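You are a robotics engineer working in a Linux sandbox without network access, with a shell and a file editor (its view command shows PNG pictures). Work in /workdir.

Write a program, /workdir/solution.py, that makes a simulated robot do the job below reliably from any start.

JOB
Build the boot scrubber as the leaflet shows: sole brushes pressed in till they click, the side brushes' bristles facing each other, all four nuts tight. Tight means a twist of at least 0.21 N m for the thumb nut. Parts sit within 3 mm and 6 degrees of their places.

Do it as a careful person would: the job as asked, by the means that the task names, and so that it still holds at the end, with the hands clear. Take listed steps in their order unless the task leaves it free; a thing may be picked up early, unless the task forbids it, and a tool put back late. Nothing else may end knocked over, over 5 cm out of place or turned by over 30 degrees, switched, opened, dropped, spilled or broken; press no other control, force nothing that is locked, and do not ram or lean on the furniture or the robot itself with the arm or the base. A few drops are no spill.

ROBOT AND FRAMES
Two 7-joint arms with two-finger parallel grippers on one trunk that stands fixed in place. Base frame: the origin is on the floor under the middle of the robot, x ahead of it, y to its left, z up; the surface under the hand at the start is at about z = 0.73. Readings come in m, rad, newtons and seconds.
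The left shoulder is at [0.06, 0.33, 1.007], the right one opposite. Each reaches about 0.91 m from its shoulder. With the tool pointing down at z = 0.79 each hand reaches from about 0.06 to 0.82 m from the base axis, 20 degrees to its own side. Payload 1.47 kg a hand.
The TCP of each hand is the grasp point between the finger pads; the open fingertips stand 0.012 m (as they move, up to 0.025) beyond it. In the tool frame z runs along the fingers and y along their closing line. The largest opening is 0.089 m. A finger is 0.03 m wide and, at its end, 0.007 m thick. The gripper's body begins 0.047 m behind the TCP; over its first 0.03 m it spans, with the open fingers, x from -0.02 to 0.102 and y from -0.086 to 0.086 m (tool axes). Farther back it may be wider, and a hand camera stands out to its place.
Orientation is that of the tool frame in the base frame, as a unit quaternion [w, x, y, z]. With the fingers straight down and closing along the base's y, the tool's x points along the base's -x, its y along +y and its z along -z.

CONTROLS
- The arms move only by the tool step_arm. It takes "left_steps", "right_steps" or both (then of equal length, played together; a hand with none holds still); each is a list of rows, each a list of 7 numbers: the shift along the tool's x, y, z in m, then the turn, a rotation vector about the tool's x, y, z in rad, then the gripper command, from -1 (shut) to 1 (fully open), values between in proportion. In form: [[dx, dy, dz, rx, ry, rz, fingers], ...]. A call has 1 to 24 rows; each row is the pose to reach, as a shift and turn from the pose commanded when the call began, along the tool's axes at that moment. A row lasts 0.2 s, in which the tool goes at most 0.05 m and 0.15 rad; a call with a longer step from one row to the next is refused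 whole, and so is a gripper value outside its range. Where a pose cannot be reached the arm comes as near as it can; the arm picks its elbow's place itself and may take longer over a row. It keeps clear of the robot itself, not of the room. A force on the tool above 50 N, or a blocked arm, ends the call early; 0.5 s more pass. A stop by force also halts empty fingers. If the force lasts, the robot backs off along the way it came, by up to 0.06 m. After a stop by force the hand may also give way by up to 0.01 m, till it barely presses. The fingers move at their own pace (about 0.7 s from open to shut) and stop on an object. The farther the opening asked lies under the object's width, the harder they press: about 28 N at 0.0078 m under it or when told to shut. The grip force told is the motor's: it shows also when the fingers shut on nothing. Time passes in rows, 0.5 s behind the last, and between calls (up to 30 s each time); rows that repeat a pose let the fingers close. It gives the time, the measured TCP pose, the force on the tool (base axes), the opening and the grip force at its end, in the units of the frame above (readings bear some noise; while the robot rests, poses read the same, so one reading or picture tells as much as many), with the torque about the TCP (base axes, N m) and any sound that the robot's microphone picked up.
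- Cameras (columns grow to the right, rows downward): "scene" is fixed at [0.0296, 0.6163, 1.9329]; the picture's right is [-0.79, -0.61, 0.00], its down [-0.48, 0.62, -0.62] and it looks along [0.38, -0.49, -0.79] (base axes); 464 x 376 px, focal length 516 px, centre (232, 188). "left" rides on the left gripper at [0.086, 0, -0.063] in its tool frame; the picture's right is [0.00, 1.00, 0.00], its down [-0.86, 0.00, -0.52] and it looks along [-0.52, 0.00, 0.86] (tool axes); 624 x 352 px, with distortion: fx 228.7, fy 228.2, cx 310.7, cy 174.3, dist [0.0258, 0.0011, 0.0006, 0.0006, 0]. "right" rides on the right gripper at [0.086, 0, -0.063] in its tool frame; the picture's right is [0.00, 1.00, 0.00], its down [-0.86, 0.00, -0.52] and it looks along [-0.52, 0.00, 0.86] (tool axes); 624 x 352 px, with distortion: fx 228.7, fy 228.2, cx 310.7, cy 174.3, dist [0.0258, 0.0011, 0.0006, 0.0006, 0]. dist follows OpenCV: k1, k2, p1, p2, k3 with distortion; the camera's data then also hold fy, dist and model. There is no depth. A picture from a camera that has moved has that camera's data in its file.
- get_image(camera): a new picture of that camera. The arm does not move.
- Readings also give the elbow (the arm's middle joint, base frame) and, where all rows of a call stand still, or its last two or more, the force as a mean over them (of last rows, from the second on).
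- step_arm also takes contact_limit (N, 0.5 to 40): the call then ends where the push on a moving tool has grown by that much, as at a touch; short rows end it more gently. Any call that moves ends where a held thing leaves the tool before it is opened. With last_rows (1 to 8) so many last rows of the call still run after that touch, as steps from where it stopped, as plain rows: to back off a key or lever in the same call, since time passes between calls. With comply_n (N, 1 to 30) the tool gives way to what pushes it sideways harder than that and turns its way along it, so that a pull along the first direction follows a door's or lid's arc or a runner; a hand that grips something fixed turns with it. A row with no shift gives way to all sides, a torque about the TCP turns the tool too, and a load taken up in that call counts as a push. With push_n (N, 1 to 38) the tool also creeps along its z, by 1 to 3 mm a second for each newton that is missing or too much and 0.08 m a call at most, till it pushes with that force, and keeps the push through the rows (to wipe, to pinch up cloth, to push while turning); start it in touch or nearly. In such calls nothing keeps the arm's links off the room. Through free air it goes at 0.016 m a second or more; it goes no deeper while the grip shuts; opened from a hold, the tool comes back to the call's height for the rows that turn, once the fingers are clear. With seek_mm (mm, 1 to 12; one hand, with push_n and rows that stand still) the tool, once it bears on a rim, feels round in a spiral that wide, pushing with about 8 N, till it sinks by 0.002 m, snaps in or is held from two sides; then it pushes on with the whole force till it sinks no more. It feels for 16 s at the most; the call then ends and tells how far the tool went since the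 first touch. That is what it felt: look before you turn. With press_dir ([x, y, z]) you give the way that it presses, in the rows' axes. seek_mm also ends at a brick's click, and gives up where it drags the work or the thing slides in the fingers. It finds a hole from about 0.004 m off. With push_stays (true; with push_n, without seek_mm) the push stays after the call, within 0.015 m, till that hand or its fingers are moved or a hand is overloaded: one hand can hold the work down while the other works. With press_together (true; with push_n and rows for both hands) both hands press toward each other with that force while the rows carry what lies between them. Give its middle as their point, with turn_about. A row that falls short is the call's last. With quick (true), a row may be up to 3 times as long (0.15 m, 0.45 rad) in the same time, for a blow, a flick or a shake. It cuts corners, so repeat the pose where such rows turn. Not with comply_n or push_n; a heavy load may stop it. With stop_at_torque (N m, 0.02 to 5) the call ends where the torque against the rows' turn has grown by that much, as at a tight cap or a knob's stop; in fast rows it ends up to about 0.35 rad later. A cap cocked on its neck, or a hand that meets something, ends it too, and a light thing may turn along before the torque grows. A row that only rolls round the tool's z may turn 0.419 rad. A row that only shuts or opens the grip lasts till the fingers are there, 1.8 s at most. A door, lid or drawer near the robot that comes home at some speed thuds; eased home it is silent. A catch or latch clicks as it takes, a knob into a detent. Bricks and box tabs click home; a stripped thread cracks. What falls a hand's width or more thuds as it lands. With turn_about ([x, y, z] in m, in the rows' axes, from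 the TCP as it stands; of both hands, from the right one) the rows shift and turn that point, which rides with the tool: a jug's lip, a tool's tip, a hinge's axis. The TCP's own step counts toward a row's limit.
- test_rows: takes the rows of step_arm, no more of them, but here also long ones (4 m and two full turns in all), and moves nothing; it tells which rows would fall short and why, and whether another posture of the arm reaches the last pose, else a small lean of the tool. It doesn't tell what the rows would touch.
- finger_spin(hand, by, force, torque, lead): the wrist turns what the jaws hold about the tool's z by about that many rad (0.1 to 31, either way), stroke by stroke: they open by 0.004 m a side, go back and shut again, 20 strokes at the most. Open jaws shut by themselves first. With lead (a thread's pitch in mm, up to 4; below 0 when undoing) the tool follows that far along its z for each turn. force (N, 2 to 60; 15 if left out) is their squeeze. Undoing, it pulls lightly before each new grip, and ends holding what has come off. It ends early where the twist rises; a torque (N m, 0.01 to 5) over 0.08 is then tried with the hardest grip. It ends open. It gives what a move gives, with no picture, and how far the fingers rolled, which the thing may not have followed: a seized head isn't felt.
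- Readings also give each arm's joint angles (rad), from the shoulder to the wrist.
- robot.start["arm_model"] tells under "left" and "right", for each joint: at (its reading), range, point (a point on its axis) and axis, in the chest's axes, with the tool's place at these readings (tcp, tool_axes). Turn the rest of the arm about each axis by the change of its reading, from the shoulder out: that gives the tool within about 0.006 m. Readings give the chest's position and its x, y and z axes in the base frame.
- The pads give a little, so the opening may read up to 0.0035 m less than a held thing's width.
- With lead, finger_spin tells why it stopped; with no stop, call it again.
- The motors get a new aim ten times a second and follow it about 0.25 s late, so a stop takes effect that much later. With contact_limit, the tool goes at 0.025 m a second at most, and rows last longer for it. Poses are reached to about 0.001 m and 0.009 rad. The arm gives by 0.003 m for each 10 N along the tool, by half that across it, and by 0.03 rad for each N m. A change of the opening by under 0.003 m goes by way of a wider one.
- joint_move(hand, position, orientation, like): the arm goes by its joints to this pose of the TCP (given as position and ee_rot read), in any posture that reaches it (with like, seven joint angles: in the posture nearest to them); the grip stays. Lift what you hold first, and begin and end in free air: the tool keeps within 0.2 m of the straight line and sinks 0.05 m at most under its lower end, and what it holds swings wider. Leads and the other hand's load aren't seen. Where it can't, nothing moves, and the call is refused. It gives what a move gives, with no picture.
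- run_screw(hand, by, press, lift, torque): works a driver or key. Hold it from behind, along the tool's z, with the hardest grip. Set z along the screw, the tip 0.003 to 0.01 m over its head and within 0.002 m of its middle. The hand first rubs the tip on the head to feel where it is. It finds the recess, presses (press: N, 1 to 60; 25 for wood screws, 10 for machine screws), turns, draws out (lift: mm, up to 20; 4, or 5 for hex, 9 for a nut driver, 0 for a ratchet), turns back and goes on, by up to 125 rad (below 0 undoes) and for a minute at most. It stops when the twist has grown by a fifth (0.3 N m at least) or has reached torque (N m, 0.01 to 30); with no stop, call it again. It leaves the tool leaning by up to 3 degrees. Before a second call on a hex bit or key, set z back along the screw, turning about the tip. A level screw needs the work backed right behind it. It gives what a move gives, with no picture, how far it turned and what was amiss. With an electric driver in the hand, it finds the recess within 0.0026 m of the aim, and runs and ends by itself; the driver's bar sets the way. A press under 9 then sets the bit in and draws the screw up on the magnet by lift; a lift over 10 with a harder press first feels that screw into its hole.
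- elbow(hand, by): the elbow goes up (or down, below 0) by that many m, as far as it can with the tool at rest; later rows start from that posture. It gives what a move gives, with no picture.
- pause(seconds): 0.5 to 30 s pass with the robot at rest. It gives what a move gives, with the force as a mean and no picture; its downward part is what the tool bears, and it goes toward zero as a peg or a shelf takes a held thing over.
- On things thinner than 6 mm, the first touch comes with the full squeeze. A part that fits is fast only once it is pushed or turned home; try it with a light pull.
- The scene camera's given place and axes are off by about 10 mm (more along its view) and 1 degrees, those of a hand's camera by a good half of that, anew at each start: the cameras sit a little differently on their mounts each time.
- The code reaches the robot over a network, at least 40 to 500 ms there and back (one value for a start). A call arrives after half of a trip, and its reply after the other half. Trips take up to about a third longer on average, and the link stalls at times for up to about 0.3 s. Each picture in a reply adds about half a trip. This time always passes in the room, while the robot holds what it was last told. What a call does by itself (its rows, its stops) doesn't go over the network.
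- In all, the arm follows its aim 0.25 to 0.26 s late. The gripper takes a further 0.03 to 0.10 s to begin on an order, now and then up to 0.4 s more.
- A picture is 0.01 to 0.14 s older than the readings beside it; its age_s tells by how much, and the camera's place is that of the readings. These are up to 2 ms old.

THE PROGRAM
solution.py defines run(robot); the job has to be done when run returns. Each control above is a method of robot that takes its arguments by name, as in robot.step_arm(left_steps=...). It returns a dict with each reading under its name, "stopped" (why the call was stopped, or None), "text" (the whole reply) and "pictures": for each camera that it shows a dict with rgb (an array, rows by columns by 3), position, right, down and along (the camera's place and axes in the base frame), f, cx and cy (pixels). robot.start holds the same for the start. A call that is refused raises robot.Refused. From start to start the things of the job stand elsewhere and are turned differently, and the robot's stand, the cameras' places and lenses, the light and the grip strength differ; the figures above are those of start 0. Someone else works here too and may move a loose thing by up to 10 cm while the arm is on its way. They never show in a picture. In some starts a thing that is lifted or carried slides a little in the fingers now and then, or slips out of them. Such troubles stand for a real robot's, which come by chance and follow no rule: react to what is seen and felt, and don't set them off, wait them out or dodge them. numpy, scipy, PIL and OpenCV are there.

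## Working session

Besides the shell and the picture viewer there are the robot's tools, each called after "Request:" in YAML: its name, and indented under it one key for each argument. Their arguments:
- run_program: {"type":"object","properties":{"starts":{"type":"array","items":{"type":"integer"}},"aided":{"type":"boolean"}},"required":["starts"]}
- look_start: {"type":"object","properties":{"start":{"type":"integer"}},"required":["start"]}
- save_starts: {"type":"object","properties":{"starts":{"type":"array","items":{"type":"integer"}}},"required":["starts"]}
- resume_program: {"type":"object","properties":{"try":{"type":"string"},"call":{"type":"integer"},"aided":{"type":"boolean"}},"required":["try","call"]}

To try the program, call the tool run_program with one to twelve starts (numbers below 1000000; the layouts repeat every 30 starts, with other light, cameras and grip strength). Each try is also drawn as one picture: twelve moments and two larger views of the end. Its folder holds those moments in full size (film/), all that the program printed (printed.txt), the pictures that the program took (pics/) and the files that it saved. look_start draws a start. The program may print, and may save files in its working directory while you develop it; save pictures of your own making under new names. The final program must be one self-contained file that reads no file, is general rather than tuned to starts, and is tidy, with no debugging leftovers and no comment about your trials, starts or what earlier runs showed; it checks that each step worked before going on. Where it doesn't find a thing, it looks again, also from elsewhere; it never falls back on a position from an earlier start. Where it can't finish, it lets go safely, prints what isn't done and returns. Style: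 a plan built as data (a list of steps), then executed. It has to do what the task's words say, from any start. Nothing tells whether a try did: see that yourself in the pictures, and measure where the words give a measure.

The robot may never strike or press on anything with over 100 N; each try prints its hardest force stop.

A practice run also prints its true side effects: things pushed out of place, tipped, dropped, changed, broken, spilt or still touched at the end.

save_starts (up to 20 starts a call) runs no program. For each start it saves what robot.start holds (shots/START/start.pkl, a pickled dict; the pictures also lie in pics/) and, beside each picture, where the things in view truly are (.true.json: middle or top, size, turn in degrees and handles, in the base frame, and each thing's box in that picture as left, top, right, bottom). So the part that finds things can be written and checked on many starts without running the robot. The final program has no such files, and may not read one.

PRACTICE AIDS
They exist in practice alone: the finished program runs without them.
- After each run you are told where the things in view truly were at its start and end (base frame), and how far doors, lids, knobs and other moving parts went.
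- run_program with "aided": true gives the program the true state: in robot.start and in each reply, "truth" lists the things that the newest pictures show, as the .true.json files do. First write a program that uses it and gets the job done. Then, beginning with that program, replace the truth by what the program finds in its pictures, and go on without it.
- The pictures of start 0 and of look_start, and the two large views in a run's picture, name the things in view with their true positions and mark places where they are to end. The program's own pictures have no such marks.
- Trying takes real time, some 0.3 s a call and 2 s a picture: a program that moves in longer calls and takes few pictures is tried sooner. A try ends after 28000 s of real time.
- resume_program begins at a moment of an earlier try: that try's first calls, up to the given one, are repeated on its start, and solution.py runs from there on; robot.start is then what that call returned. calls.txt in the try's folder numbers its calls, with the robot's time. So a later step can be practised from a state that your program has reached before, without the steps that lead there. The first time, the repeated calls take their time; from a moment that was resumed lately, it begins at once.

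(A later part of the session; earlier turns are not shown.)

View /workdir/v/a.png

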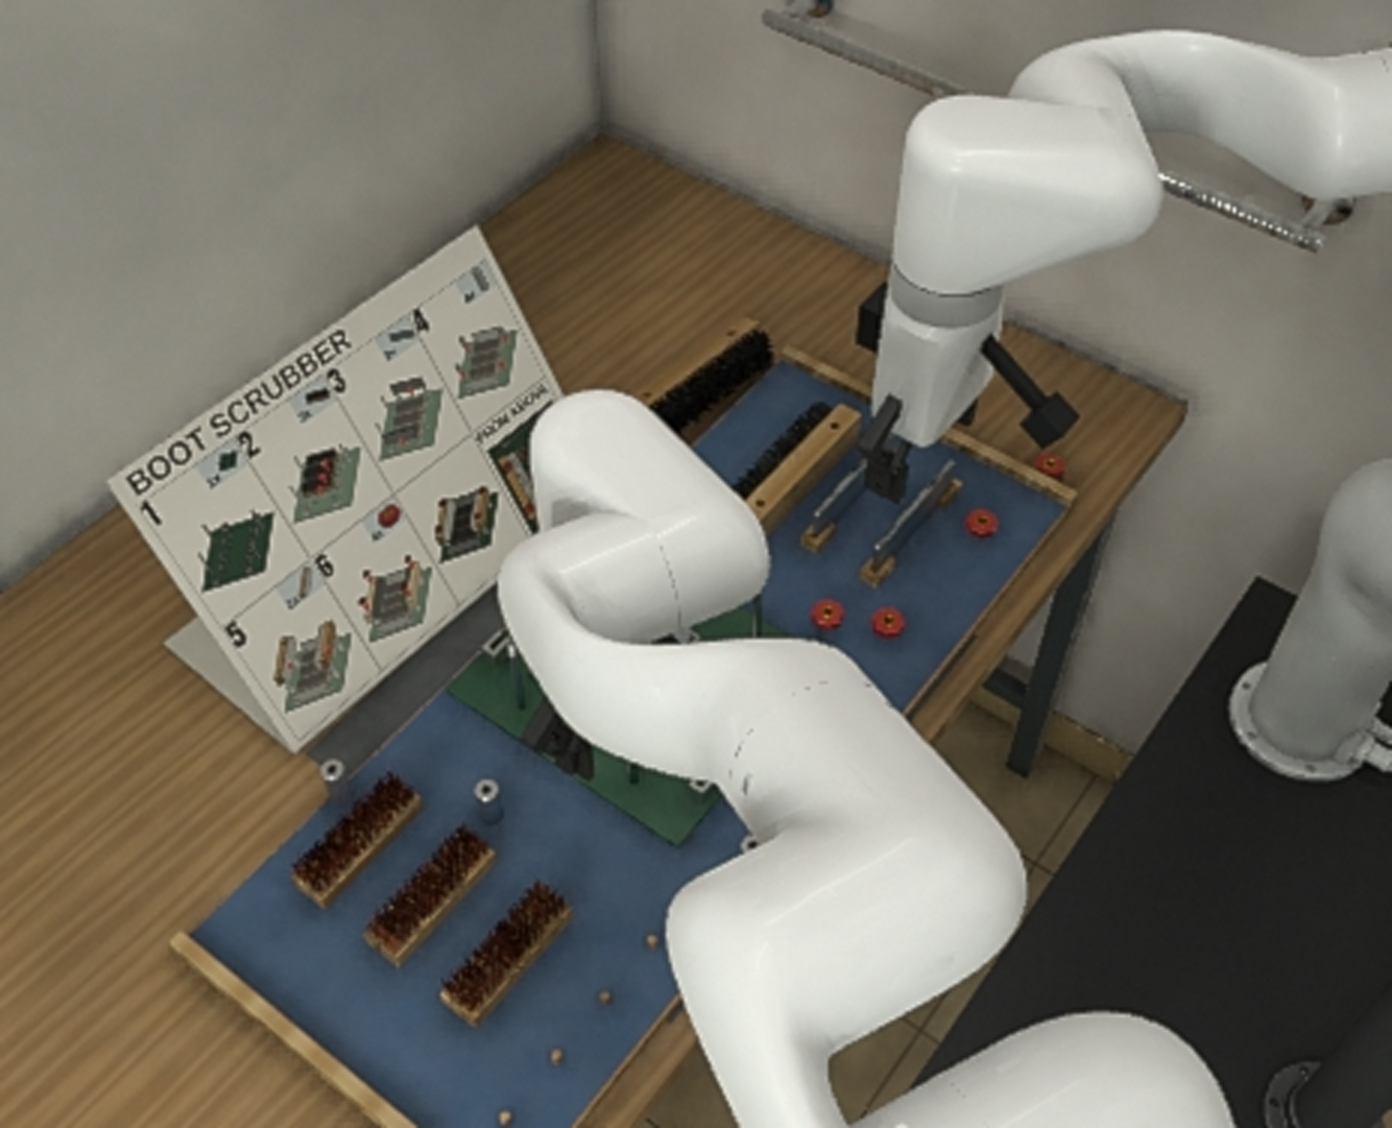

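View /workdir/v/b.png

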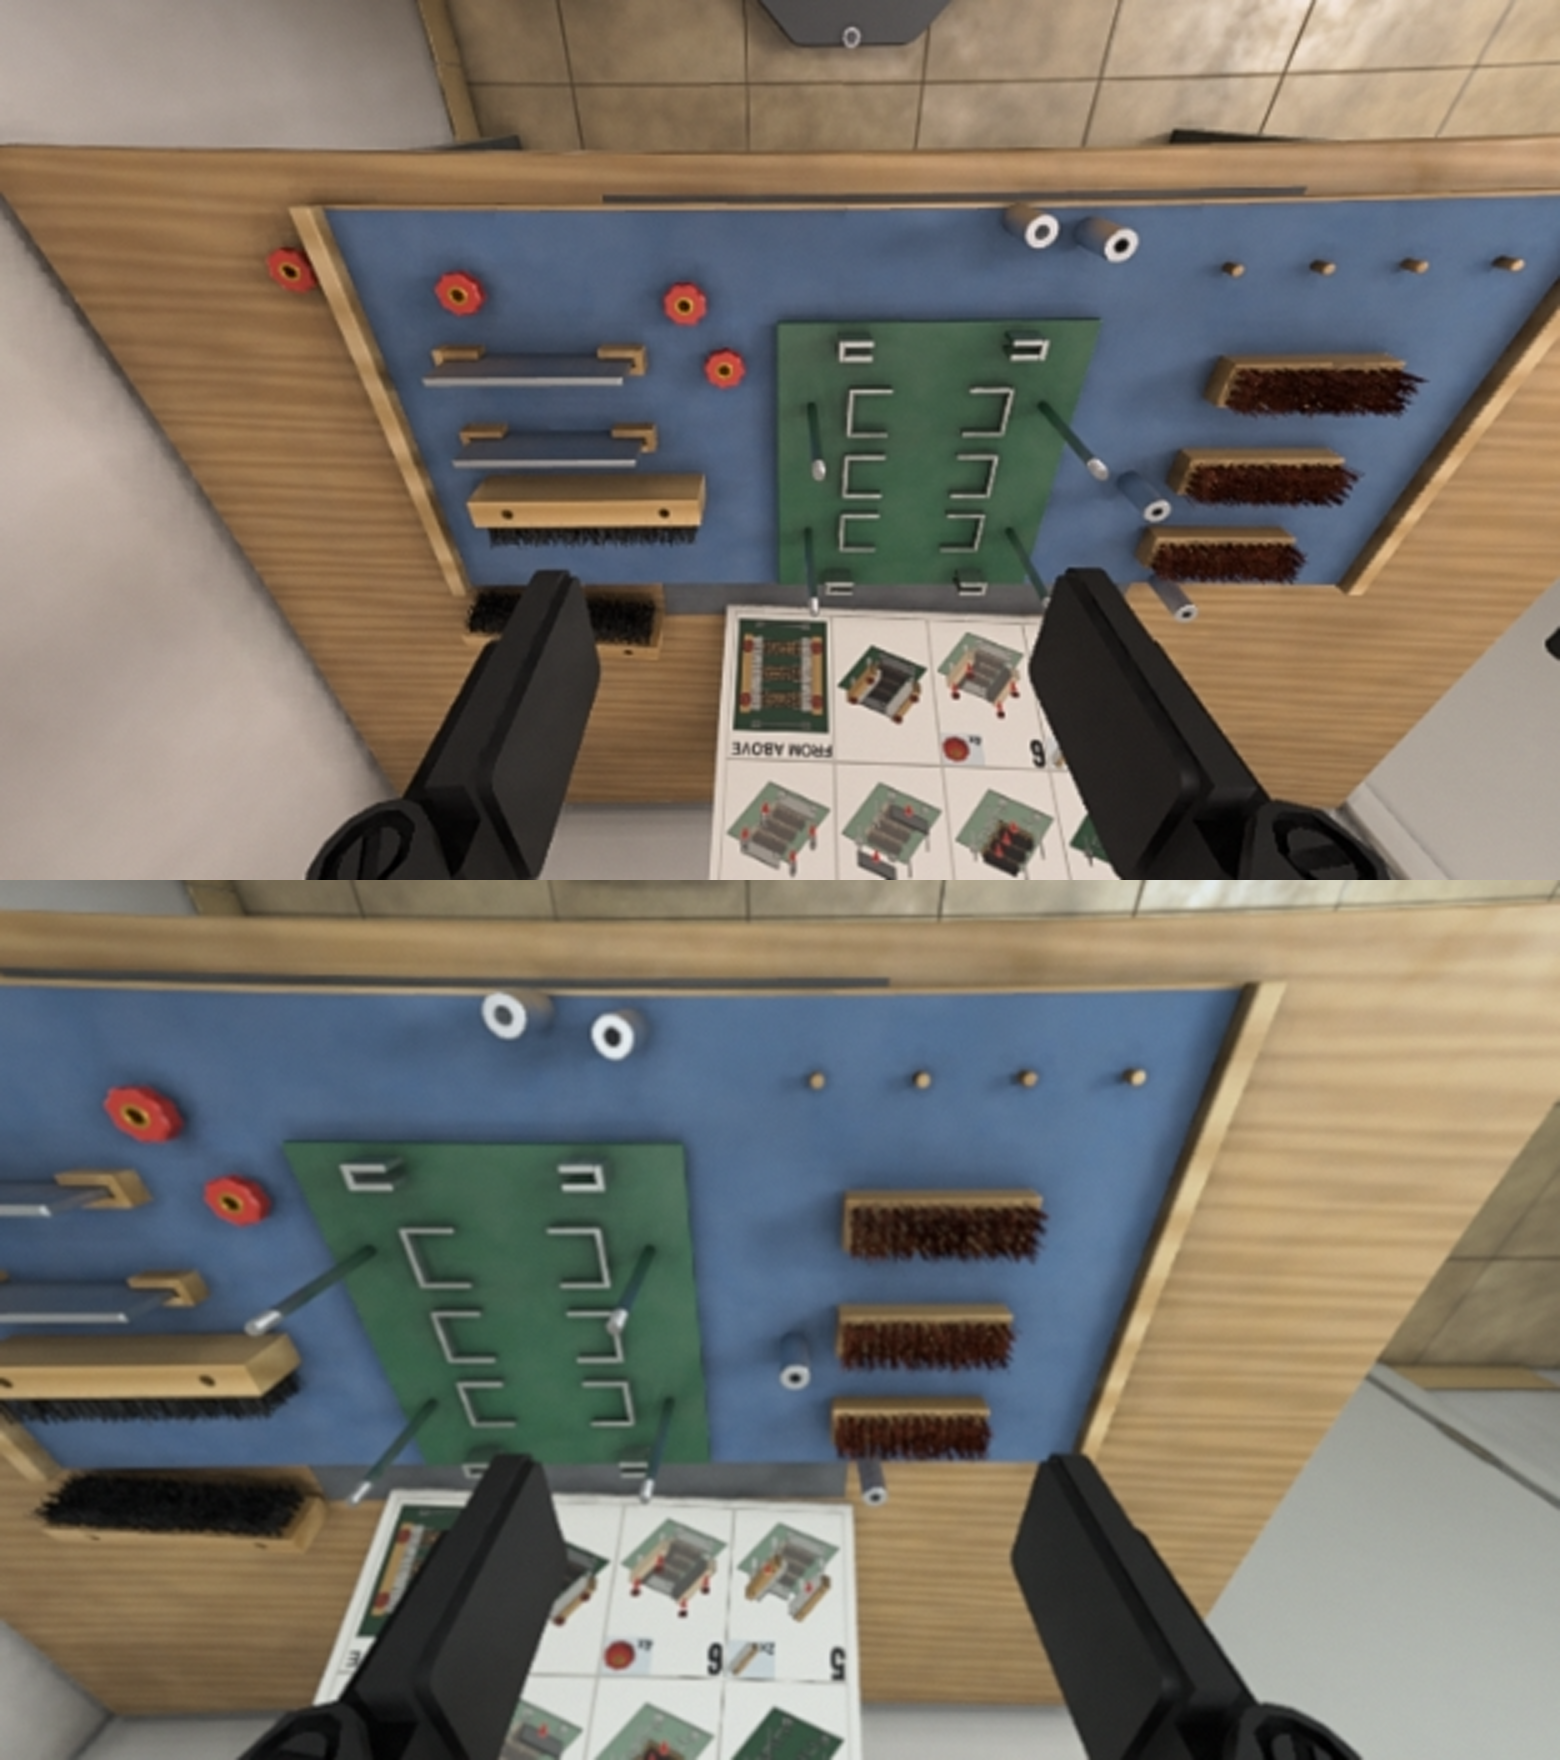

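View /workdir/v/c.png

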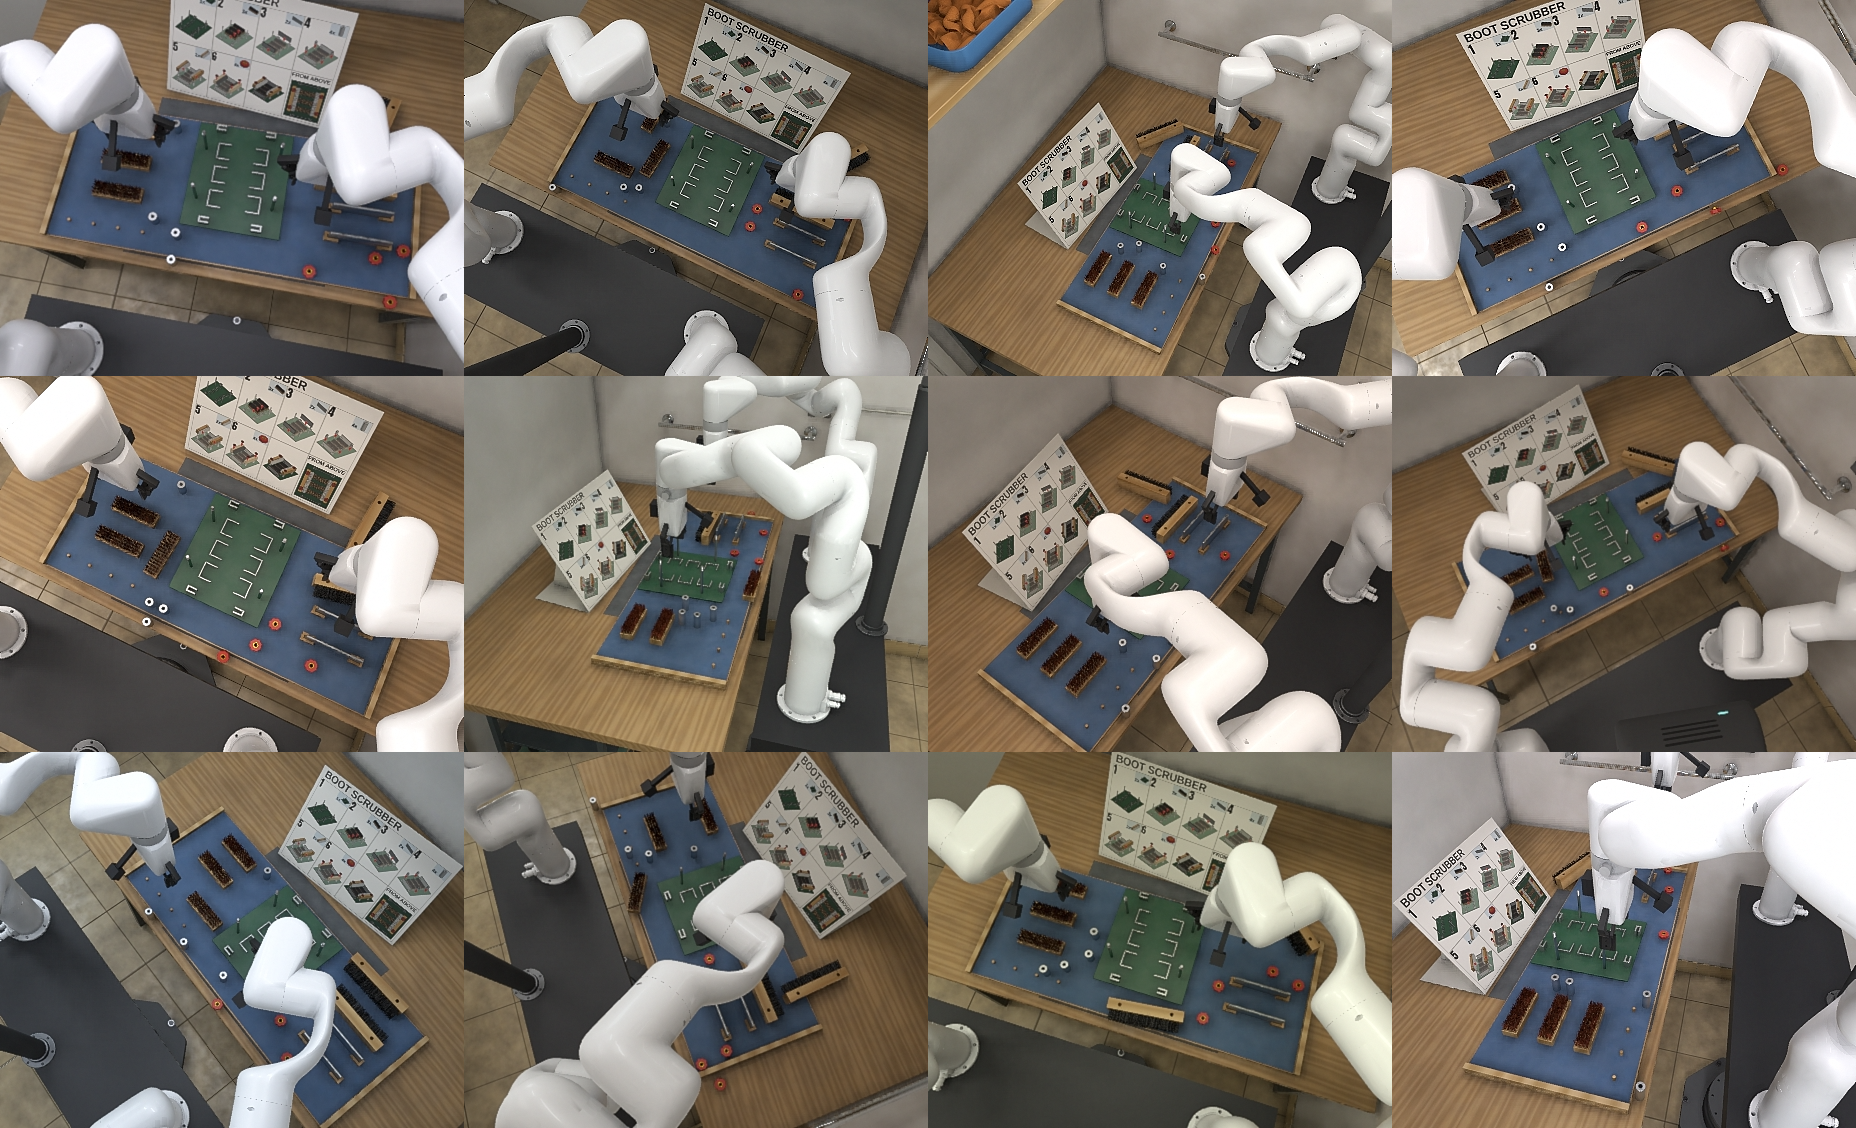

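```bash
cd /workdir; cat > truth.py <<'E'
import json, pickle, numpy as np
def truth(s):
    out=[]
    for c in ('scene','right','left'):
        for t in json.load(open(f'shots/{s}/pics/000_{c}.true.json'))['things']:
            if not any(o['name']==t['name'] and o['centre']==t['centre'] for o in out): out.append(t)
    return sorted(out,key=lambda t:t['name'])
def start(s): return pickle.load(open(f'shots/{s}/start.pkl','rb'))
if __name__=='__main__':
  for s in range(30):
    d=start(s)
    print('==',s,d['left_position'],d['right_position'],d['chest position'],len(truth(s)))
    last=None
    for t in truth(s):
        if t['name']!=last: print('\n  ' if last else '  ',t['name'][:6],end=' ',sep=''); last=t['name']
        c=t['centre']
        print(f"({c[0]*1000:.0f},{c[1]*1000:.0f},{c[2]*1000:.0f}",end='')
        if t['name'] not in('thumb nut','spacer sleeve'): print(f" y{t['yaw']:.0f}",end='')
        print(f" T{t['tilt']})" if t['tilt'] else ')',end='')
    print()
E
python3 truth.py
```

```text
== 0 [0.4284, 0.1752, 1.0382] [0.3741, -0.1167, 1.0909] [0.0001, 0.0001, 1.0071] 16
  boot s (565,-5,796 y-90)
  mud ba (460,-305,766 y-90)(530,-305,766 y-90)
  side b (598,-285,762 y0)(748,-340,755 y173 T14)
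  sole b (480,275,762 y-90)(565,275,762 y-90)(650,275,762 y-90)
  spacer (369,91,764)(360,40,764)(700,249,764)(581,184,764)
  thumb  (394,-468,738)(466,-165,750)(415,-191,750)(407,-350,750)
== 1 [0.4777, 0.2394, 1.0133] [0.4472, -0.119, 1.0073] [-0.0001, 0.0001, 1.007] 16
  boot s (515,45,796 y-90)
  mud ba (410,-255,766 y-90)(480,-255,766 y-90)
  side b (548,-235,762 y0)(702,-278,758 y73 T5)
  sole b (430,325,762 y-90)(515,325,762 y-90)(600,325,762 y-90)
  spacer (620,219,764)(290,161,752)(378,222,764)(350,162,764)
  thumb  (376,-298,750)(285,-341,738)(404,-360,750)(320,-152,750)
== 2 [0.4623, 0.0215, 1.0875] [0.4757, -0.3571, 0.9851] [-0.0001, -0.0, 1.0069] 16
  boot s (465,-155,796 y-90)
  mud ba (360,-455,766 y-90)(430,-455,766 y-90)
  side b (498,-435,762 y0)(667,-491,757 y-126 T4)
  sole b (380,125,762 y-90)(449,23,762 y-6)(578,87,762 y178)
  spacer (239,251,752)(344,20,764)(567,41,764)(327,61,764)
  thumb  (440,-317,750)(265,-517,750)(533,-564,750)(384,-319,750)
== 3 [0.423, 0.1883, 1.0209] [0.4342, -0.1602, 1.0325] [0.0002, -0.0001, 1.0069] 16
  boot s (565,45,796 y-90)
  mud ba (460,-255,766 y-90)(530,-255,766 y-90)
  side b (598,-235,762 y0)(734,-297,759 y-39 T7)
  sole b (480,325,762 y-90)(565,325,762 y-90)(650,325,762 y-90)
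  spacer (617,231,764)(333,212,752)(566,198,764)(459,238,764)
  thumb  (339,87,740 T25)(424,-284,750)(395,-102,750)(375,-6,750)
== 4 [0.4231, 0.1875, 1.0074] [0.4215, -0.1912, 1.0786] [0.0002, 0.0001, 1.0068] 16
  boot s (465,-55,796 y-90)
  mud ba (360,-355,766 y-90)(430,-355,766 y-90)
  side b (498,-335,762 y0)(584,-335,762 y0)
  sole b (380,225,762 y-90)(465,225,762 y-90)(550,225,762 y-90)
  spacer (381,131,764)(311,102,764)(234,173,752)(507,161,764)
  thumb  (321,-231,750)(273,-105,750)(254,-517,738)(232,-303,744 T90)
== 5 [0.4459, 0.125, 1.0465] [0.4487, -0.3412, 1.0344] [-0.0, -0.0001, 1.0068] 16
  boot s (465,-105,796 y-90)
  mud ba (360,-405,766 y-90)(430,-405,766 y-90)
  side b (500,-396,762 y-170)(677,-376,757 y-97 T4)
  sole b (380,175,762 y-90)(465,175,762 y-90)(395,64,762 y176)
  spacer (571,96,764)(231,19,752)(275,-5,764)(275,32,764)
  thumb  (237,-178,740 T21)(357,-259,750)(304,-375,750)(292,-237,750)
== 6 [0.4528, 0.0961, 0.9856] [0.4247, -0.2567, 1.0356] [0.0, 0.0002, 1.007] 16
  boot s (465,-105,796 y-90)
  mud ba (360,-405,766 y-90)(430,-405,766 y-90)
  side b (475,-396,762 y-1)(603,-431,762 y-159)
  sole b (256,-81,762 y-92)(465,175,762 y-90)(550,175,762 y-90)
  spacer (377,130,764)(340,90,764)(421,129,764)(430,64,764)
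  thumb  (259,-231,750)(348,-261,750)(345,-575,738)(274,-424,750)
== 7 [0.4188, 0.2537, 1.0313] [0.3798, -0.0949, 1.0831] [-0.0001, 0.0001, 1.007] 16
  boot s (565,45,796 y-90)
  mud ba (460,-255,766 y-90)(530,-255,766 y-90)
  side b (598,-235,762 y0)(754,-294,758 y-86 T5)
  sole b (480,325,762 y-90)(565,325,762 y-90)(650,325,762 y-90)
  spacer (361,119,764)(340,342,752)(451,212,764)(354,197,764)
  thumb  (387,22,750)(530,-114,750)(394,-208,750)(668,-187,750)
== 8 [0.495, 0.0061, 1.02] [0.372, -0.3318, 1.0831] [-0.0001, -0.0001, 1.0069] 16
  boot s (565,-155,796 y-90)
  mud ba (460,-455,766 y-90)(530,-455,766 y-90)
  side b (598,-435,762 y0)(736,-468,759 y-51 T7)
  sole b (480,125,762 y-90)(565,125,762 y-90)(564,23,762 y169)
  spacer (352,-176,764)(406,59,764)(379,17,764)(333,165,752)
  thumb  (387,-102,750)(334,-525,744 T90)(471,-347,750)(416,-559,750)
== 9 [0.385, 0.0714, 1.0851] [0.4301, -0.2787, 1.0497] [0.0001, -0.0001, 1.0069] 16
  boot s (565,-155,796 y-90)
  mud ba (460,-455,766 y-90)(530,-455,766 y-90)
  side b (598,-435,762 y0)(688,-405,762 y-178)
  sole b (464,42,762 y91)(565,125,762 y-90)(650,125,762 y-90)
  spacer (339,130,752)(671,22,764)(389,-142,764)(362,-4,764)
  thumb  (437,-323,750)(335,-186,738)(537,-329,750)(389,-408,750)
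== 10 [0.4533, 0.2199, 1.0162] [0.4419, -0.1371, 1.0032] [0.0001, -0.0001, 1.007] 16
  boot s (465,45,796 y-90)
  mud ba (360,-255,766 y-90)(430,-255,766 y-90)
  side b (498,-235,762 y0)(638,-270,759 y94 T6)
  sole b (380,325,762 y-90)(266,152,762 y61)(550,325,762 y-90)
  spacer (283,282,764)(233,492,752)(468,216,764)(336,247,764)
  thumb  (299,-429,738)(392,-110,750)(344,-357,750)(271,-365,750)
== 11 [0.4283, 0.1755, 1.0238] [0.4565, -0.2077, 1.0105] [-0.0, 0.0, 1.0068] 16
  boot s (465,-55,796 y-90)
  mud ba (360,-355,766 y-90)(430,-355,766 y-90)
  side b (276,-93,762 y-174)(629,-394,760 y131 T6)
  sole b (380,225,762 y-90)(465,225,762 y-90)(550,225,762 y-90)
  spacer (309,184,764)(441,97,764)(335,138,764)(380,89,764)
  thumb  (485,-377,750)(406,-251,750)(469,-448,750)(314,-234,750)
== 12 [0.4392, 0.146, 0.9994] [0.4242, -0.2616, 1.0927] [0.0001, -0.0002, 1.0072] 16
  boot s (565,-55,796 y-90)
  mud ba (460,-355,766 y-90)(530,-355,766 y-90)
  side b (598,-335,762 y0)(728,-383,759 y-25 T10)
  sole b (480,225,762 y-90)(565,225,762 y-90)(650,225,762 y-90)
  spacer (370,121,764)(561,129,764)(600,126,764)(336,342,752)
  thumb  (416,-465,750)(461,-519,738)(372,-130,750)(393,-351,750)
== 13 [0.4375, 0.3062, 1.0412] [0.4477, -0.1178, 1.0128] [-0.0, 0.0001, 1.0071] 16
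  boot s (465,-5,796 y-90)
  mud ba (360,-305,766 y-90)(430,-305,766 y-90)
  side b (505,-293,762 y3)(584,-285,762 y0)
  sole b (380,275,762 y-90)(465,275,762 y-90)(544,192,762 y-84)
  spacer (234,265,752)(381,143,764)(430,184,764)(238,213,752)
  thumb  (269,-213,750)(366,-161,750)(254,-53,750)(395,-272,750)
== 14 [0.4168, 0.2013, 1.0899] [0.4373, -0.1512, 1.006] [0.0, 0.0, 1.0069] 16
  boot s (465,-55,796 y-90)
  mud ba (360,-355,766 y-90)(430,-355,766 y-90)
  side b (496,-317,762 y-171)(625,-390,760 y24 T10)
  sole b (395,179,762 y-178)(488,113,762 y0)(550,225,762 y-90)
  spacer (486,162,764)(268,53,764)(264,193,764)(232,337,752)
  thumb  (263,-33,750)(401,-246,750)(283,-175,750)(461,-464,750)
== 15 [0.3867, 0.0619, 1.0674] [0.3558, -0.296, 1.0926] [0.0, -0.0001, 1.0069] 16
  boot s (515,-55,796 y-90)
  mud ba (410,-355,766 y-90)(480,-355,766 y-90)
  side b (548,-335,762 y0)(699,-398,758 y123 T5)
  sole b (430,225,762 y-90)(531,143,762 y103)(600,225,762 y-90)
  spacer (471,135,764)(284,188,752)(378,193,764)(304,17,764)
  thumb  (647,-217,750)(316,-537,738)(301,-56,750)(326,-151,750)
== 16 [0.4076, 0.2195, 1.085] [0.4372, -0.1516, 1.0251] [0.0, -0.0001, 1.0071] 16
  boot s (565,45,796 y-90)
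  mud ba (460,-255,766 y-90)(530,-255,766 y-90)
  side b (598,-235,762 y0)(753,-304,758 y73 T5)
  sole b (496,241,762 y111)(565,325,762 y-90)(650,325,762 y-90)
  spacer (623,219,764)(335,423,752)(382,296,764)(387,234,764)
  thumb  (698,-145,750)(402,-425,738)(338,-102,740 T24)(350,-419,738)
== 17 [0.4758, 0.182, 0.9908] [0.4089, -0.217, 1.0807] [-0.0, 0.0001, 1.007] 16
  boot s (515,-5,796 y-90)
  mud ba (410,-305,766 y-90)(480,-305,766 y-90)
  side b (539,-328,762 y-8)(699,-300,758 y66 T6)
  sole b (430,275,762 y-90)(581,233,762 y-2)(568,168,762 y7)
  spacer (287,160,752)(352,114,764)(386,233,764)(468,168,764)
  thumb  (406,-413,750)(289,-252,741 T24)(291,-181,744 T61)(409,-473,738)
== 18 [0.4782, 0.1114, 1.02] [0.3796, -0.2648, 1.0929] [-0.0002, 0.0001, 1.0068] 16
  boot s (515,-105,796 y-90)
  mud ba (410,-405,766 y-90)(480,-405,766 y-90)
  side b (548,-385,762 y0)(634,-385,762 y0)
  sole b (430,175,762 y-90)(515,175,762 y-90)(600,175,762 y-90)
  spacer (282,220,752)(405,51,764)(313,67,764)(510,46,764)
  thumb  (337,-278,750)(289,-381,740 T24)(386,-584,738)(330,-204,750)
== 19 [0.4523, 0.0987, 1.0317] [0.3929, -0.2443, 1.0728] [-0.0001, 0.0001, 1.007] 16
  boot s (515,-105,796 y-90)
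  mud ba (410,-405,766 y-90)(480,-405,766 y-90)
  side b (548,-385,762 y0)(634,-385,762 y0)
  sole b (430,175,762 y-90)(515,175,762 y-90)(600,175,762 y-90)
  spacer (284,276,752)(290,236,752)(398,81,764)(547,49,764)
  thumb  (372,-575,738)(340,-414,750)(305,-188,750)(476,-302,750)
== 20 [0.472, 0.2506, 1.0037] [0.4433, -0.1333, 0.9893] [-0.0, -0.0, 1.0069] 16
  blue w (530,45,743 y-90)
  mud ba (460,-255,766 y-90)(530,-255,766 y-90)
  side b (598,-235,762 y0)(749,-297,758 y-69 T5)
  sole b (480,325,762 y-90)(565,325,762 y-90)(650,325,762 y-90)
  spacer (396,85,764)(592,214,764)(357,197,764)(330,240,752)
  thumb  (396,-96,750)(412,-178,750)(388,-426,738)(367,-254,750)
== 21 [0.4409, 0.141, 1.0138] [0.4474, -0.3067, 1.0196] [-0.0001, -0.0002, 1.007] 16
  boot s (465,-5,796 y-90)
  mud ba (360,-305,766 y-90)(430,-305,766 y-90)
  side b (518,-263,762 y-172)(665,-336,757 y121 T4)
  sole b (380,275,762 y-90)(465,275,762 y-90)(535,202,762 y97)
  spacer (276,-76,764)(274,19,764)(378,184,764)(263,73,764)
  thumb  (322,-378,750)(396,-284,750)(251,-480,738)(415,-175,750)
== 22 [0.4279, 0.1764, 1.0536] [0.431, -0.1688, 1.0415] [-0.0, 0.0, 1.0069] 16
  boot s (515,95,796 y-90)
  mud ba (410,-205,766 y-90)(480,-205,766 y-90)
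  side b (548,-185,762 y0)(677,-247,760 y43 T8)
  sole b (430,375,762 y-90)(330,159,762 y-87)(536,291,762 y-72)
  spacer (647,320,764)(452,241,764)(282,407,752)(288,292,752)
  thumb  (409,-74,750)(409,-362,738)(301,-178,750)(372,-251,750)
== 23 [0.4368, 0.1525, 1.0224] [0.4328, -0.1644, 1.066] [-0.0, -0.0001, 1.0071] 16
  boot s (515,-5,796 y-90)
  mud ba (410,-305,766 y-90)(480,-305,766 y-90)
  side b (535,-284,762 y-177)(673,-320,760 y-41 T8)
  sole b (430,275,762 y-90)(515,275,762 y-90)(686,244,758 y-4 T8)
  spacer (457,179,764)(283,-89,752)(353,215,764)(480,142,764)
  thumb  (289,98,741 T25)(289,-387,740 T24)(377,-202,750)(328,-275,750)
== 24 [0.4216, 0.1907, 1.0603] [0.4312, -0.1683, 1.0597] [-0.0001, 0.0001, 1.007] 16
  boot s (515,-5,796 y-90)
  mud ba (410,-305,766 y-90)(480,-305,766 y-90)
  side b (548,-285,762 y0)(687,-312,759 y68 T6)
  sole b (430,275,762 y-90)(515,275,762 y-90)(600,275,762 y-90)
  spacer (310,143,764)(621,179,764)(366,163,764)(331,56,764)
  thumb  (332,-121,750)(466,-192,750)(335,-202,750)(355,-480,738)
== 25 [0.4074, 0.2192, 1.0581] [0.4147, -0.2053, 1.0929] [-0.0001, -0.0002, 1.0069] 16
  blue w (580,-5,743 y-90)
  mud ba (510,-305,766 y-90)(580,-305,766 y-90)
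  side b (648,-285,762 y0)(787,-287,759 y-68 T6)
  sole b (530,275,762 y-90)(615,275,762 y-90)(700,275,762 y-90)
  spacer (387,444,752)(551,146,764)(421,238,764)(387,91,752)
  thumb  (388,-243,740 T23)(605,-416,750)(496,-195,750)(415,-385,750)
== 26 [0.4318, 0.1665, 1.0288] [0.4083, -0.2179, 1.0929] [-0.0002, 0.0001, 1.0069] 16
  boot s (515,-55,796 y-90)
  mud ba (410,-355,766 y-90)(480,-355,766 y-90)
  side b (548,-335,762 y0)(634,-335,762 y0)
  sole b (567,128,762 y-174)(515,225,762 y-90)(600,225,762 y-90)
  spacer (655,111,764)(332,-15,764)(474,126,764)(285,387,752)
  thumb  (509,-207,750)(315,-373,750)(333,-514,738)(376,-418,750)
== 27 [0.4177, 0.1996, 1.0192] [0.4296, -0.1716, 1.0759] [0.0, -0.0, 1.0071] 16
  boot s (465,45,796 y-90)
  mud ba (360,-255,766 y-90)(430,-255,766 y-90)
  side b (498,-235,762 y0)(675,-262,756 y-45 T5)
  sole b (380,325,762 y-90)(465,325,762 y-90)(550,325,762 y-90)
  spacer (301,34,764)(285,142,764)(486,226,764)(354,219,764)
  thumb  (386,-125,750)(234,-145,744 T90)(267,-281,750)(358,-411,738)
== 28 [0.3661, 0.1389, 1.0884] [0.4062, -0.2218, 1.093] [0.0002, -0.0, 1.007] 16
  boot s (515,-55,796 y-90)
  mud ba (410,-355,766 y-90)(480,-355,766 y-90)
  side b (548,-335,762 y0)(691,-411,759 y81 T6)
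  sole b (430,225,762 y-90)(515,225,762 y-90)(600,225,762 y-90)
  spacer (440,89,764)(385,132,764)(305,196,764)(337,106,764)
  thumb  (321,-65,750)(308,-312,750)(285,-427,744 T90)(457,-223,750)
== 29 [0.4064, 0.2211, 1.0278] [0.3644, -0.144, 1.0905] [-0.0001, 0.0, 1.0068] 16
  boot s (515,-5,796 y-90)
  mud ba (410,-305,766 y-90)(480,-305,766 y-90)
  side b (548,-285,762 y0)(631,-312,762 y-6)
  sole b (430,275,762 y-90)(515,275,762 y-90)(600,275,762 y-90)
  spacer (287,96,752)(517,186,764)(282,404,752)(427,162,764)
  thumb  (403,-195,750)(326,-130,750)(280,-417,738)(285,-253,744 T90)
```

```bash
cd /workdir; python3 mont.py v/c.png 3 1 shots/{1,2,3,4,5,6,8,11,17,20,23,25}/pics/000_right.png; python3 mont.py v/d.png 3 1 shots/{1,2,3,4,5,6,8,11,17,20,23,25}/pics/000_left.png; grep -h -o '{"name": "blue[^}]*}' shots/2[05]/pics/*.true.json
```

```text
{"name": "blue work board", "centre": [0.53, 0.045, 0.743], "size": [0.88, 0.36, 0.026], "yaw": -90.0, "tilt": 0, "foot_top_z": [0.73, 0.756], "box": [-26, -14, 536, 236]}
{"name": "blue work board", "centre": [0.53, 0.045, 0.743], "size": [0.88, 0.36, 0.026], "yaw": -90.0, "tilt": 0, "foot_top_z": [0.73, 0.756], "box": [64, 12, 648, 258]}
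{"name": "blue work board", "centre": [0.53, 0.045, 0.743], "size": [0.88, 0.36, 0.026], "yaw": -90.0, "tilt": 0, "foot_top_z": [0.73, 0.756], "box": [104, 55, 389, 324]}
{"name": "blue work board", "centre": [0.58, -0.005, 0.743], "size": [0.88, 0.36, 0.026], "yaw": -90.0, "tilt": 0, "foot_top_z": [0.73, 0.756], "box": [-22, 80, 466, 259]}
{"name": "blue work board", "centre": [0.58, -0.005, 0.743], "size": [0.88, 0.36, 0.026], "yaw": -90.0, "tilt": 0, "foot_top_z": [0.73, 0.756], "box": [165, 75, 645, 243]}
{"name": "blue work board", "centre": [0.58, -0.005, 0.743], "size": [0.88, 0.36, 0.026], "yaw": -90.0, "tilt": 0, "foot_top_z": [0.73, 0.756], "box": [48, 97, 320, 330]}
```

View /workdir/v/c.png

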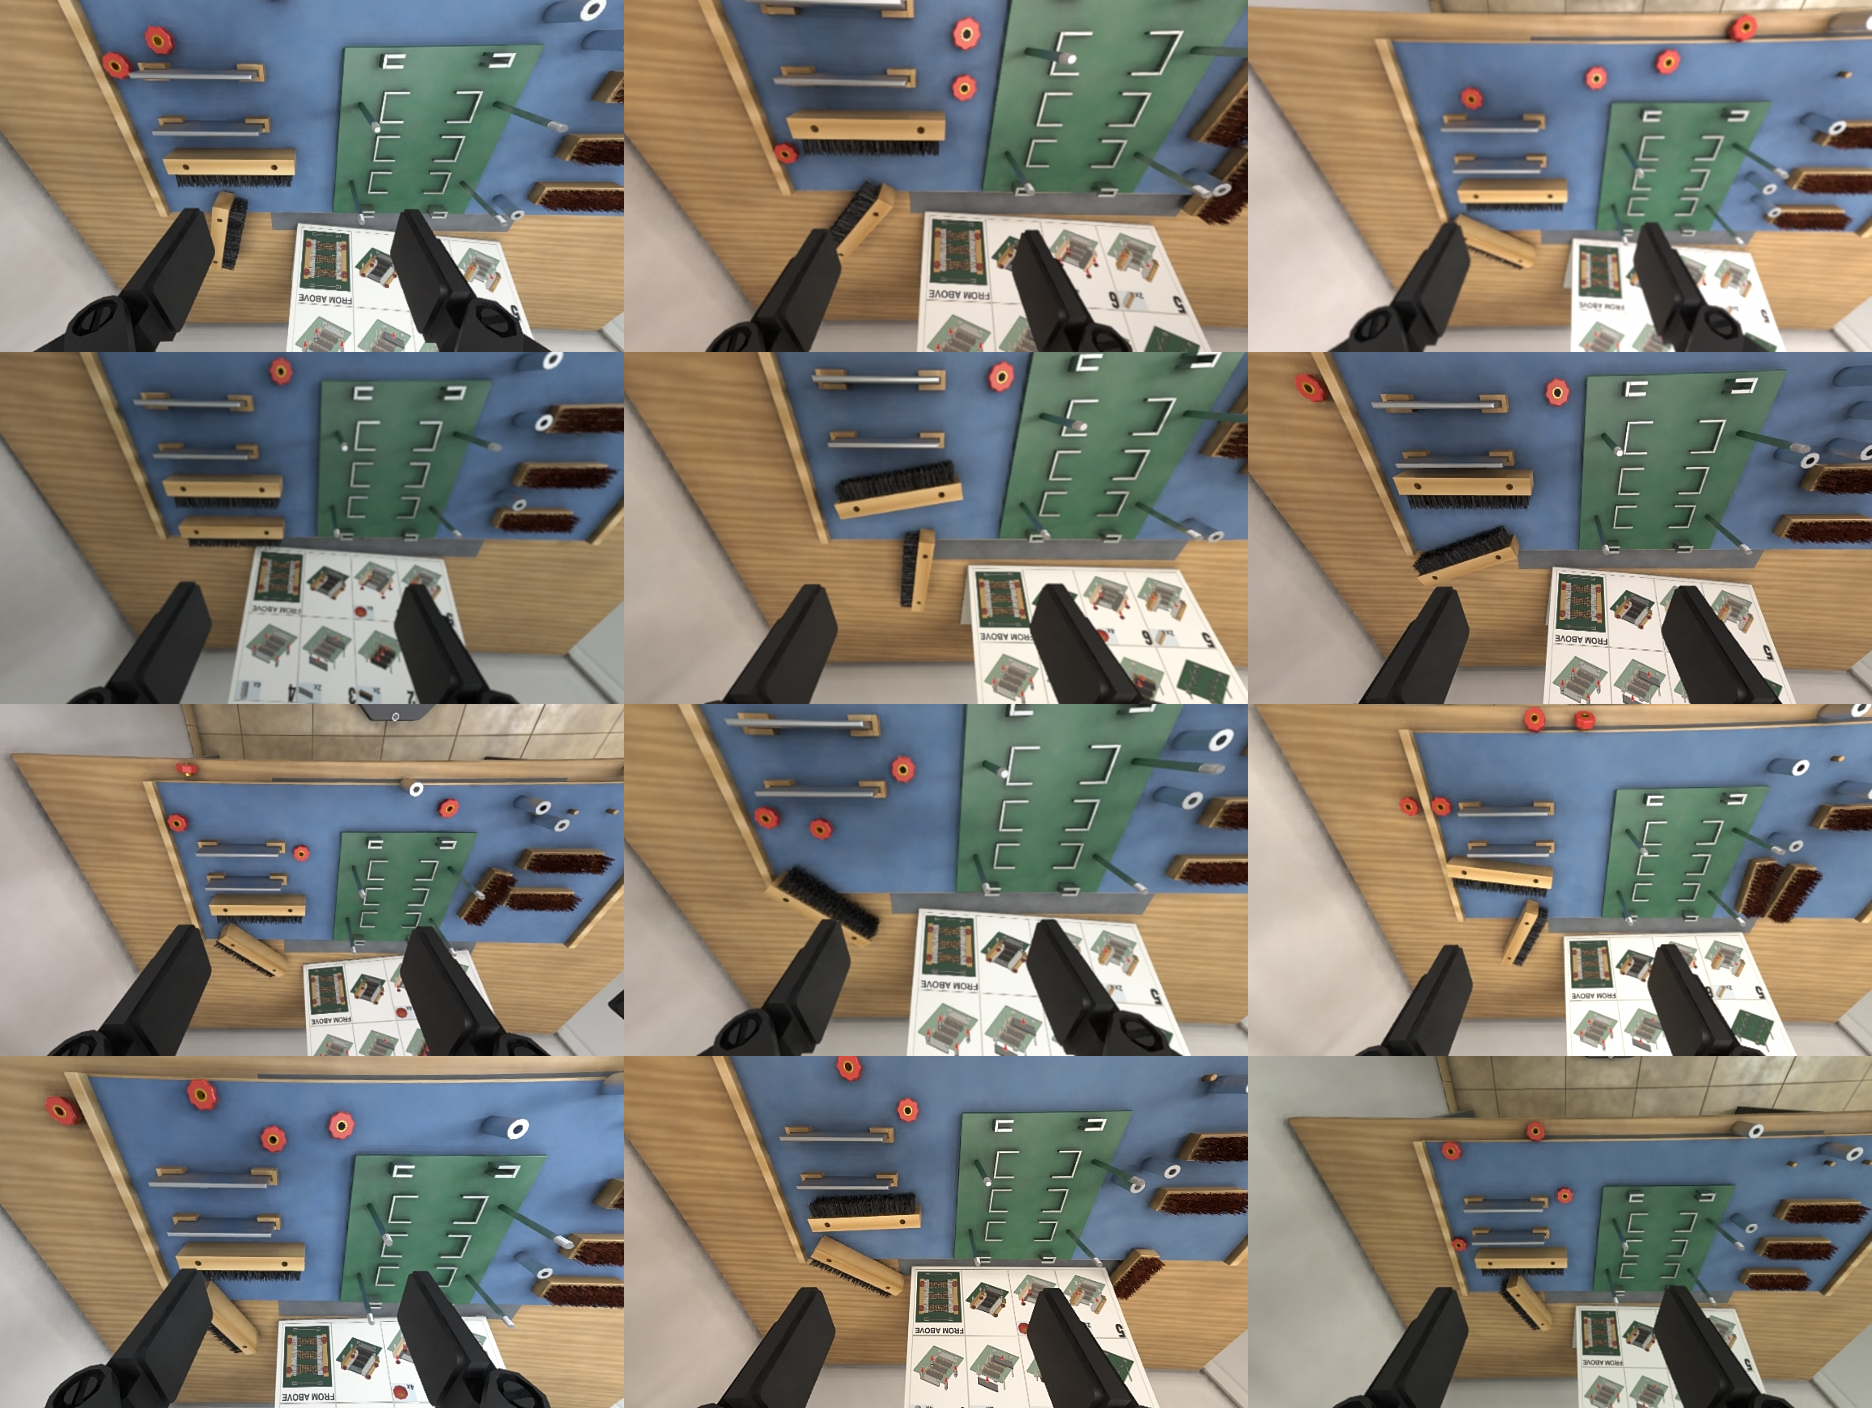

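Request:
look_start:
  start: 20

```text
clock: 0.0
left_position: [0.472, 0.2506, 1.0037]
left_ee_rot: [0.001, 0.0, 1.0, 0.0]
left_contact_force: [-0.1, 1.0, -0.7]
left_ft_torque: [-0.05, 0.01, 0.02]
left_finger_gap: 0.0888
left_grip_force: 0.0
left_joint angles: [1.529, -0.538, -1.119, 2.112, -0.497, 1.316, -2.534]
left_elbow: [0.1032, 0.463, 1.2688]
right_position: [0.4433, -0.1333, 0.9893]
right_ee_rot: [0.0, 0.0, 1.0, 0.0]
right_contact_force: [-0.2, 0.1, 0.1]
right_ft_torque: [0.0, -0.01, 0.01]
right_finger_gap: 0.0889
right_grip_force: 0.0
right_joint angles: [0.915, -0.157, -0.415, 2.131, -0.07, 1.154, -2.611]
right_elbow: [0.0793, -0.341, 1.3051]
chest position: [-0.0, -0.0, 1.0069]
chest axes: [[1.0, 0.0, 0.0], [0.0, 1.0, 0.0], [0.0, 0.0, 1.0]]
pictures: runs/003_start20/pics/000_scene.png, runs/003_start20/pics/000_right.png, runs/003_start20/pics/000_left.png
```

View /workdir/runs/003_start20/pics/000_right.png

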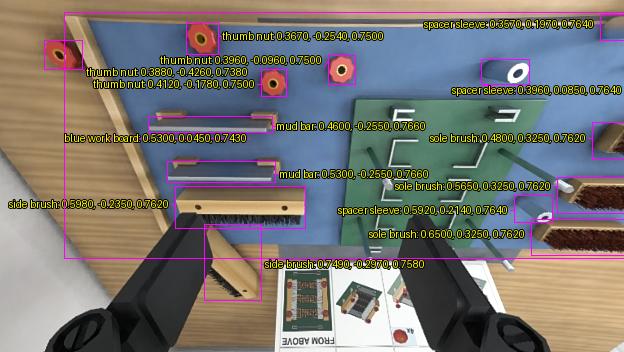

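```bash
cd /workdir; cat > lib0.py <<'E'
import numpy as np, cv2, time, pickle
from scipy.spatial.transform import Rotation as Rot
DOWN=np.array([[-1.,0,0],[0,1,0],[0,0,-1]])
def Rz(a): return Rot.from_rotvec([0,0,a]).as_matrix()
def Ry(a): return Rot.from_rotvec([0,a,0]).as_matrix()
def Rx(a): return Rot.from_rotvec([a,0,0]).as_matrix()
def q2R(q): return Rot.from_quat([q[1],q[2],q[3],q[0]]).as_matrix()
def R2q(R):
    q=Rot.from_matrix(R).as_quat(); return [float(q[3]),float(q[0]),float(q[1]),float(q[2])]
class Arm:
    def __init__(s,robot,name):
        s.robot=robot; s.name=name; s.g=1.0; s.take(robot.start); s.sync()
    def take(s,r):
        s.r=r; s.p=np.array(r[s.name+'_position']); s.R=q2R(r[s.name+'_ee_rot']); s.F=np.array(r[s.name+'_contact_force'])
        s.gap=r[s.name+'_finger_gap']; s.q=np.array(r[s.name+'_joint angles'])
    def sync(s): s.cp=s.p.copy(); s.cR=s.R.copy()
    def rows(s,p,R,step=0.04,turn=0.14,g=None):
        d=s.cR.T@(np.array(p)-s.cp); w=Rot.from_matrix(s.cR.T@R).as_rotvec()
        n=max(1,int(np.ceil(max(np.linalg.norm(d)/step,np.linalg.norm(w)/turn))))
        return [[*map(float,d*(i+1)/n),*map(float,w*(i+1)/n),s.g if g is None else g] for i in range(n)]
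    def go(s,p,R=None,step=0.04,turn=0.14,hold=0,**kw):
        R=s.cR if R is None else R
        while True:
            rows=s.rows(p,R,step,turn); more=len(rows)+hold>24
            rows=rows[:20] if more else rows+[rows[-1]]*hold
            t=time.time()
            r=s.robot.step_arm(**{s.name+'_steps':rows},**kw); s.take(r)
            l=np.array(rows[-1]); s.cp=s.cp+s.cR@l[:3]; s.cR=s.cR@Rot.from_rotvec(l[3:6]).as_matrix()
            print(f"go {s.name} n={len(rows)} wall={time.time()-t:.1f} clk={r['clock']} p={s.p} err={np.round((s.p-s.cp)*1e3,1)} rerr={np.round(Rot.from_matrix(s.R@s.cR.T).as_rotvec(),4)} F={s.F} gap={s.gap} q={s.q} stop={r['stopped']} pics={list(r['pictures'])}")
            if r['stopped']: print(r['text']); s.sync(); return r
            if not more: return r
    def grip(s,g,n=1):
        s.g=g; r=s.robot.step_arm(**{s.name+'_steps':[[0,0,0,0,0,0,g]]*n}); s.take(r)
        print('grip',g,s.gap,r[s.name+'_grip_force'],s.F,r['clock']); return r
    def jm(s,p,R,like=None):
        kw={} if like is None else {'like':list(like)}
        r=s.robot.joint_move(hand=s.name,position=[float(x) for x in p],orientation=R2q(R),**kw); s.take(r); s.cp=np.array(p,float); s.cR=R
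        print('jm',s.p,s.q,r['clock'],r['stopped']); return r
    def snap(s,tag):
        t=time.time()
        r=s.robot.get_image(camera=s.name); pic=r['pictures'][s.name]
        print('snap',tag,round(time.time()-t,1),list(r.keys()) if tag=='keys' else '')
        pickle.dump({'pic':dict(pic),'p':s.p,'R':s.R,'gap':s.gap,'truth':r.get('truth')},open(f'{tag}.pkl','wb'))
        return r
CAMP=np.array([0.086,0,-0.063]); CAMA=np.array([-0.5177,0,0.8556])
def look_pose(target,dist,R):
    return np.array(target)-R@(CAMP+CAMA*dist)
E
cat lib0.py > solution.py; cat >> solution.py <<'E'
def run(robot):
    L=Arm(robot,'left'); Rr=Arm(robot,'right')
    print(type(robot), [a for a in dir(robot) if not a.startswith('_')])
    r=L.go([0.40,0.42,1.03],DOWN); print(r['text']); print(list(r.keys())); print(type(r['pictures']))
    r=Rr.snap('keys'); print(r['text'])
    Rl=Ry(-0.55)@DOWN
    for i,y in enumerate([-0.10,-0.0,0.10]):
        for j,(x,z) in enumerate([(0.73,0.90),(0.70,0.81)]):
            pass
    for i,y in enumerate([-0.11,-0.02,0.07,0.15]):
        Rr.go([0.70,y,0.93],Rl,hold=1); Rr.snap(f'leafa{i}')
    for i,y in enumerate([0.13,0.04,-0.04,-0.12]):
        Rr.go([0.715,y,0.875],Ry(-0.3)@DOWN,hold=1); Rr.snap(f'leafb{i}')
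    Rr.go([0.6,0,0.93],DOWN,hold=1); Rr.snap('base0')
    Rr.go([0.56,0,0.88],DOWN,hold=1); Rr.snap('base1')
    Rr.go([0.48,0,0.88],DOWN,hold=1); Rr.snap('base2')
E
```

```text
(no output)
```

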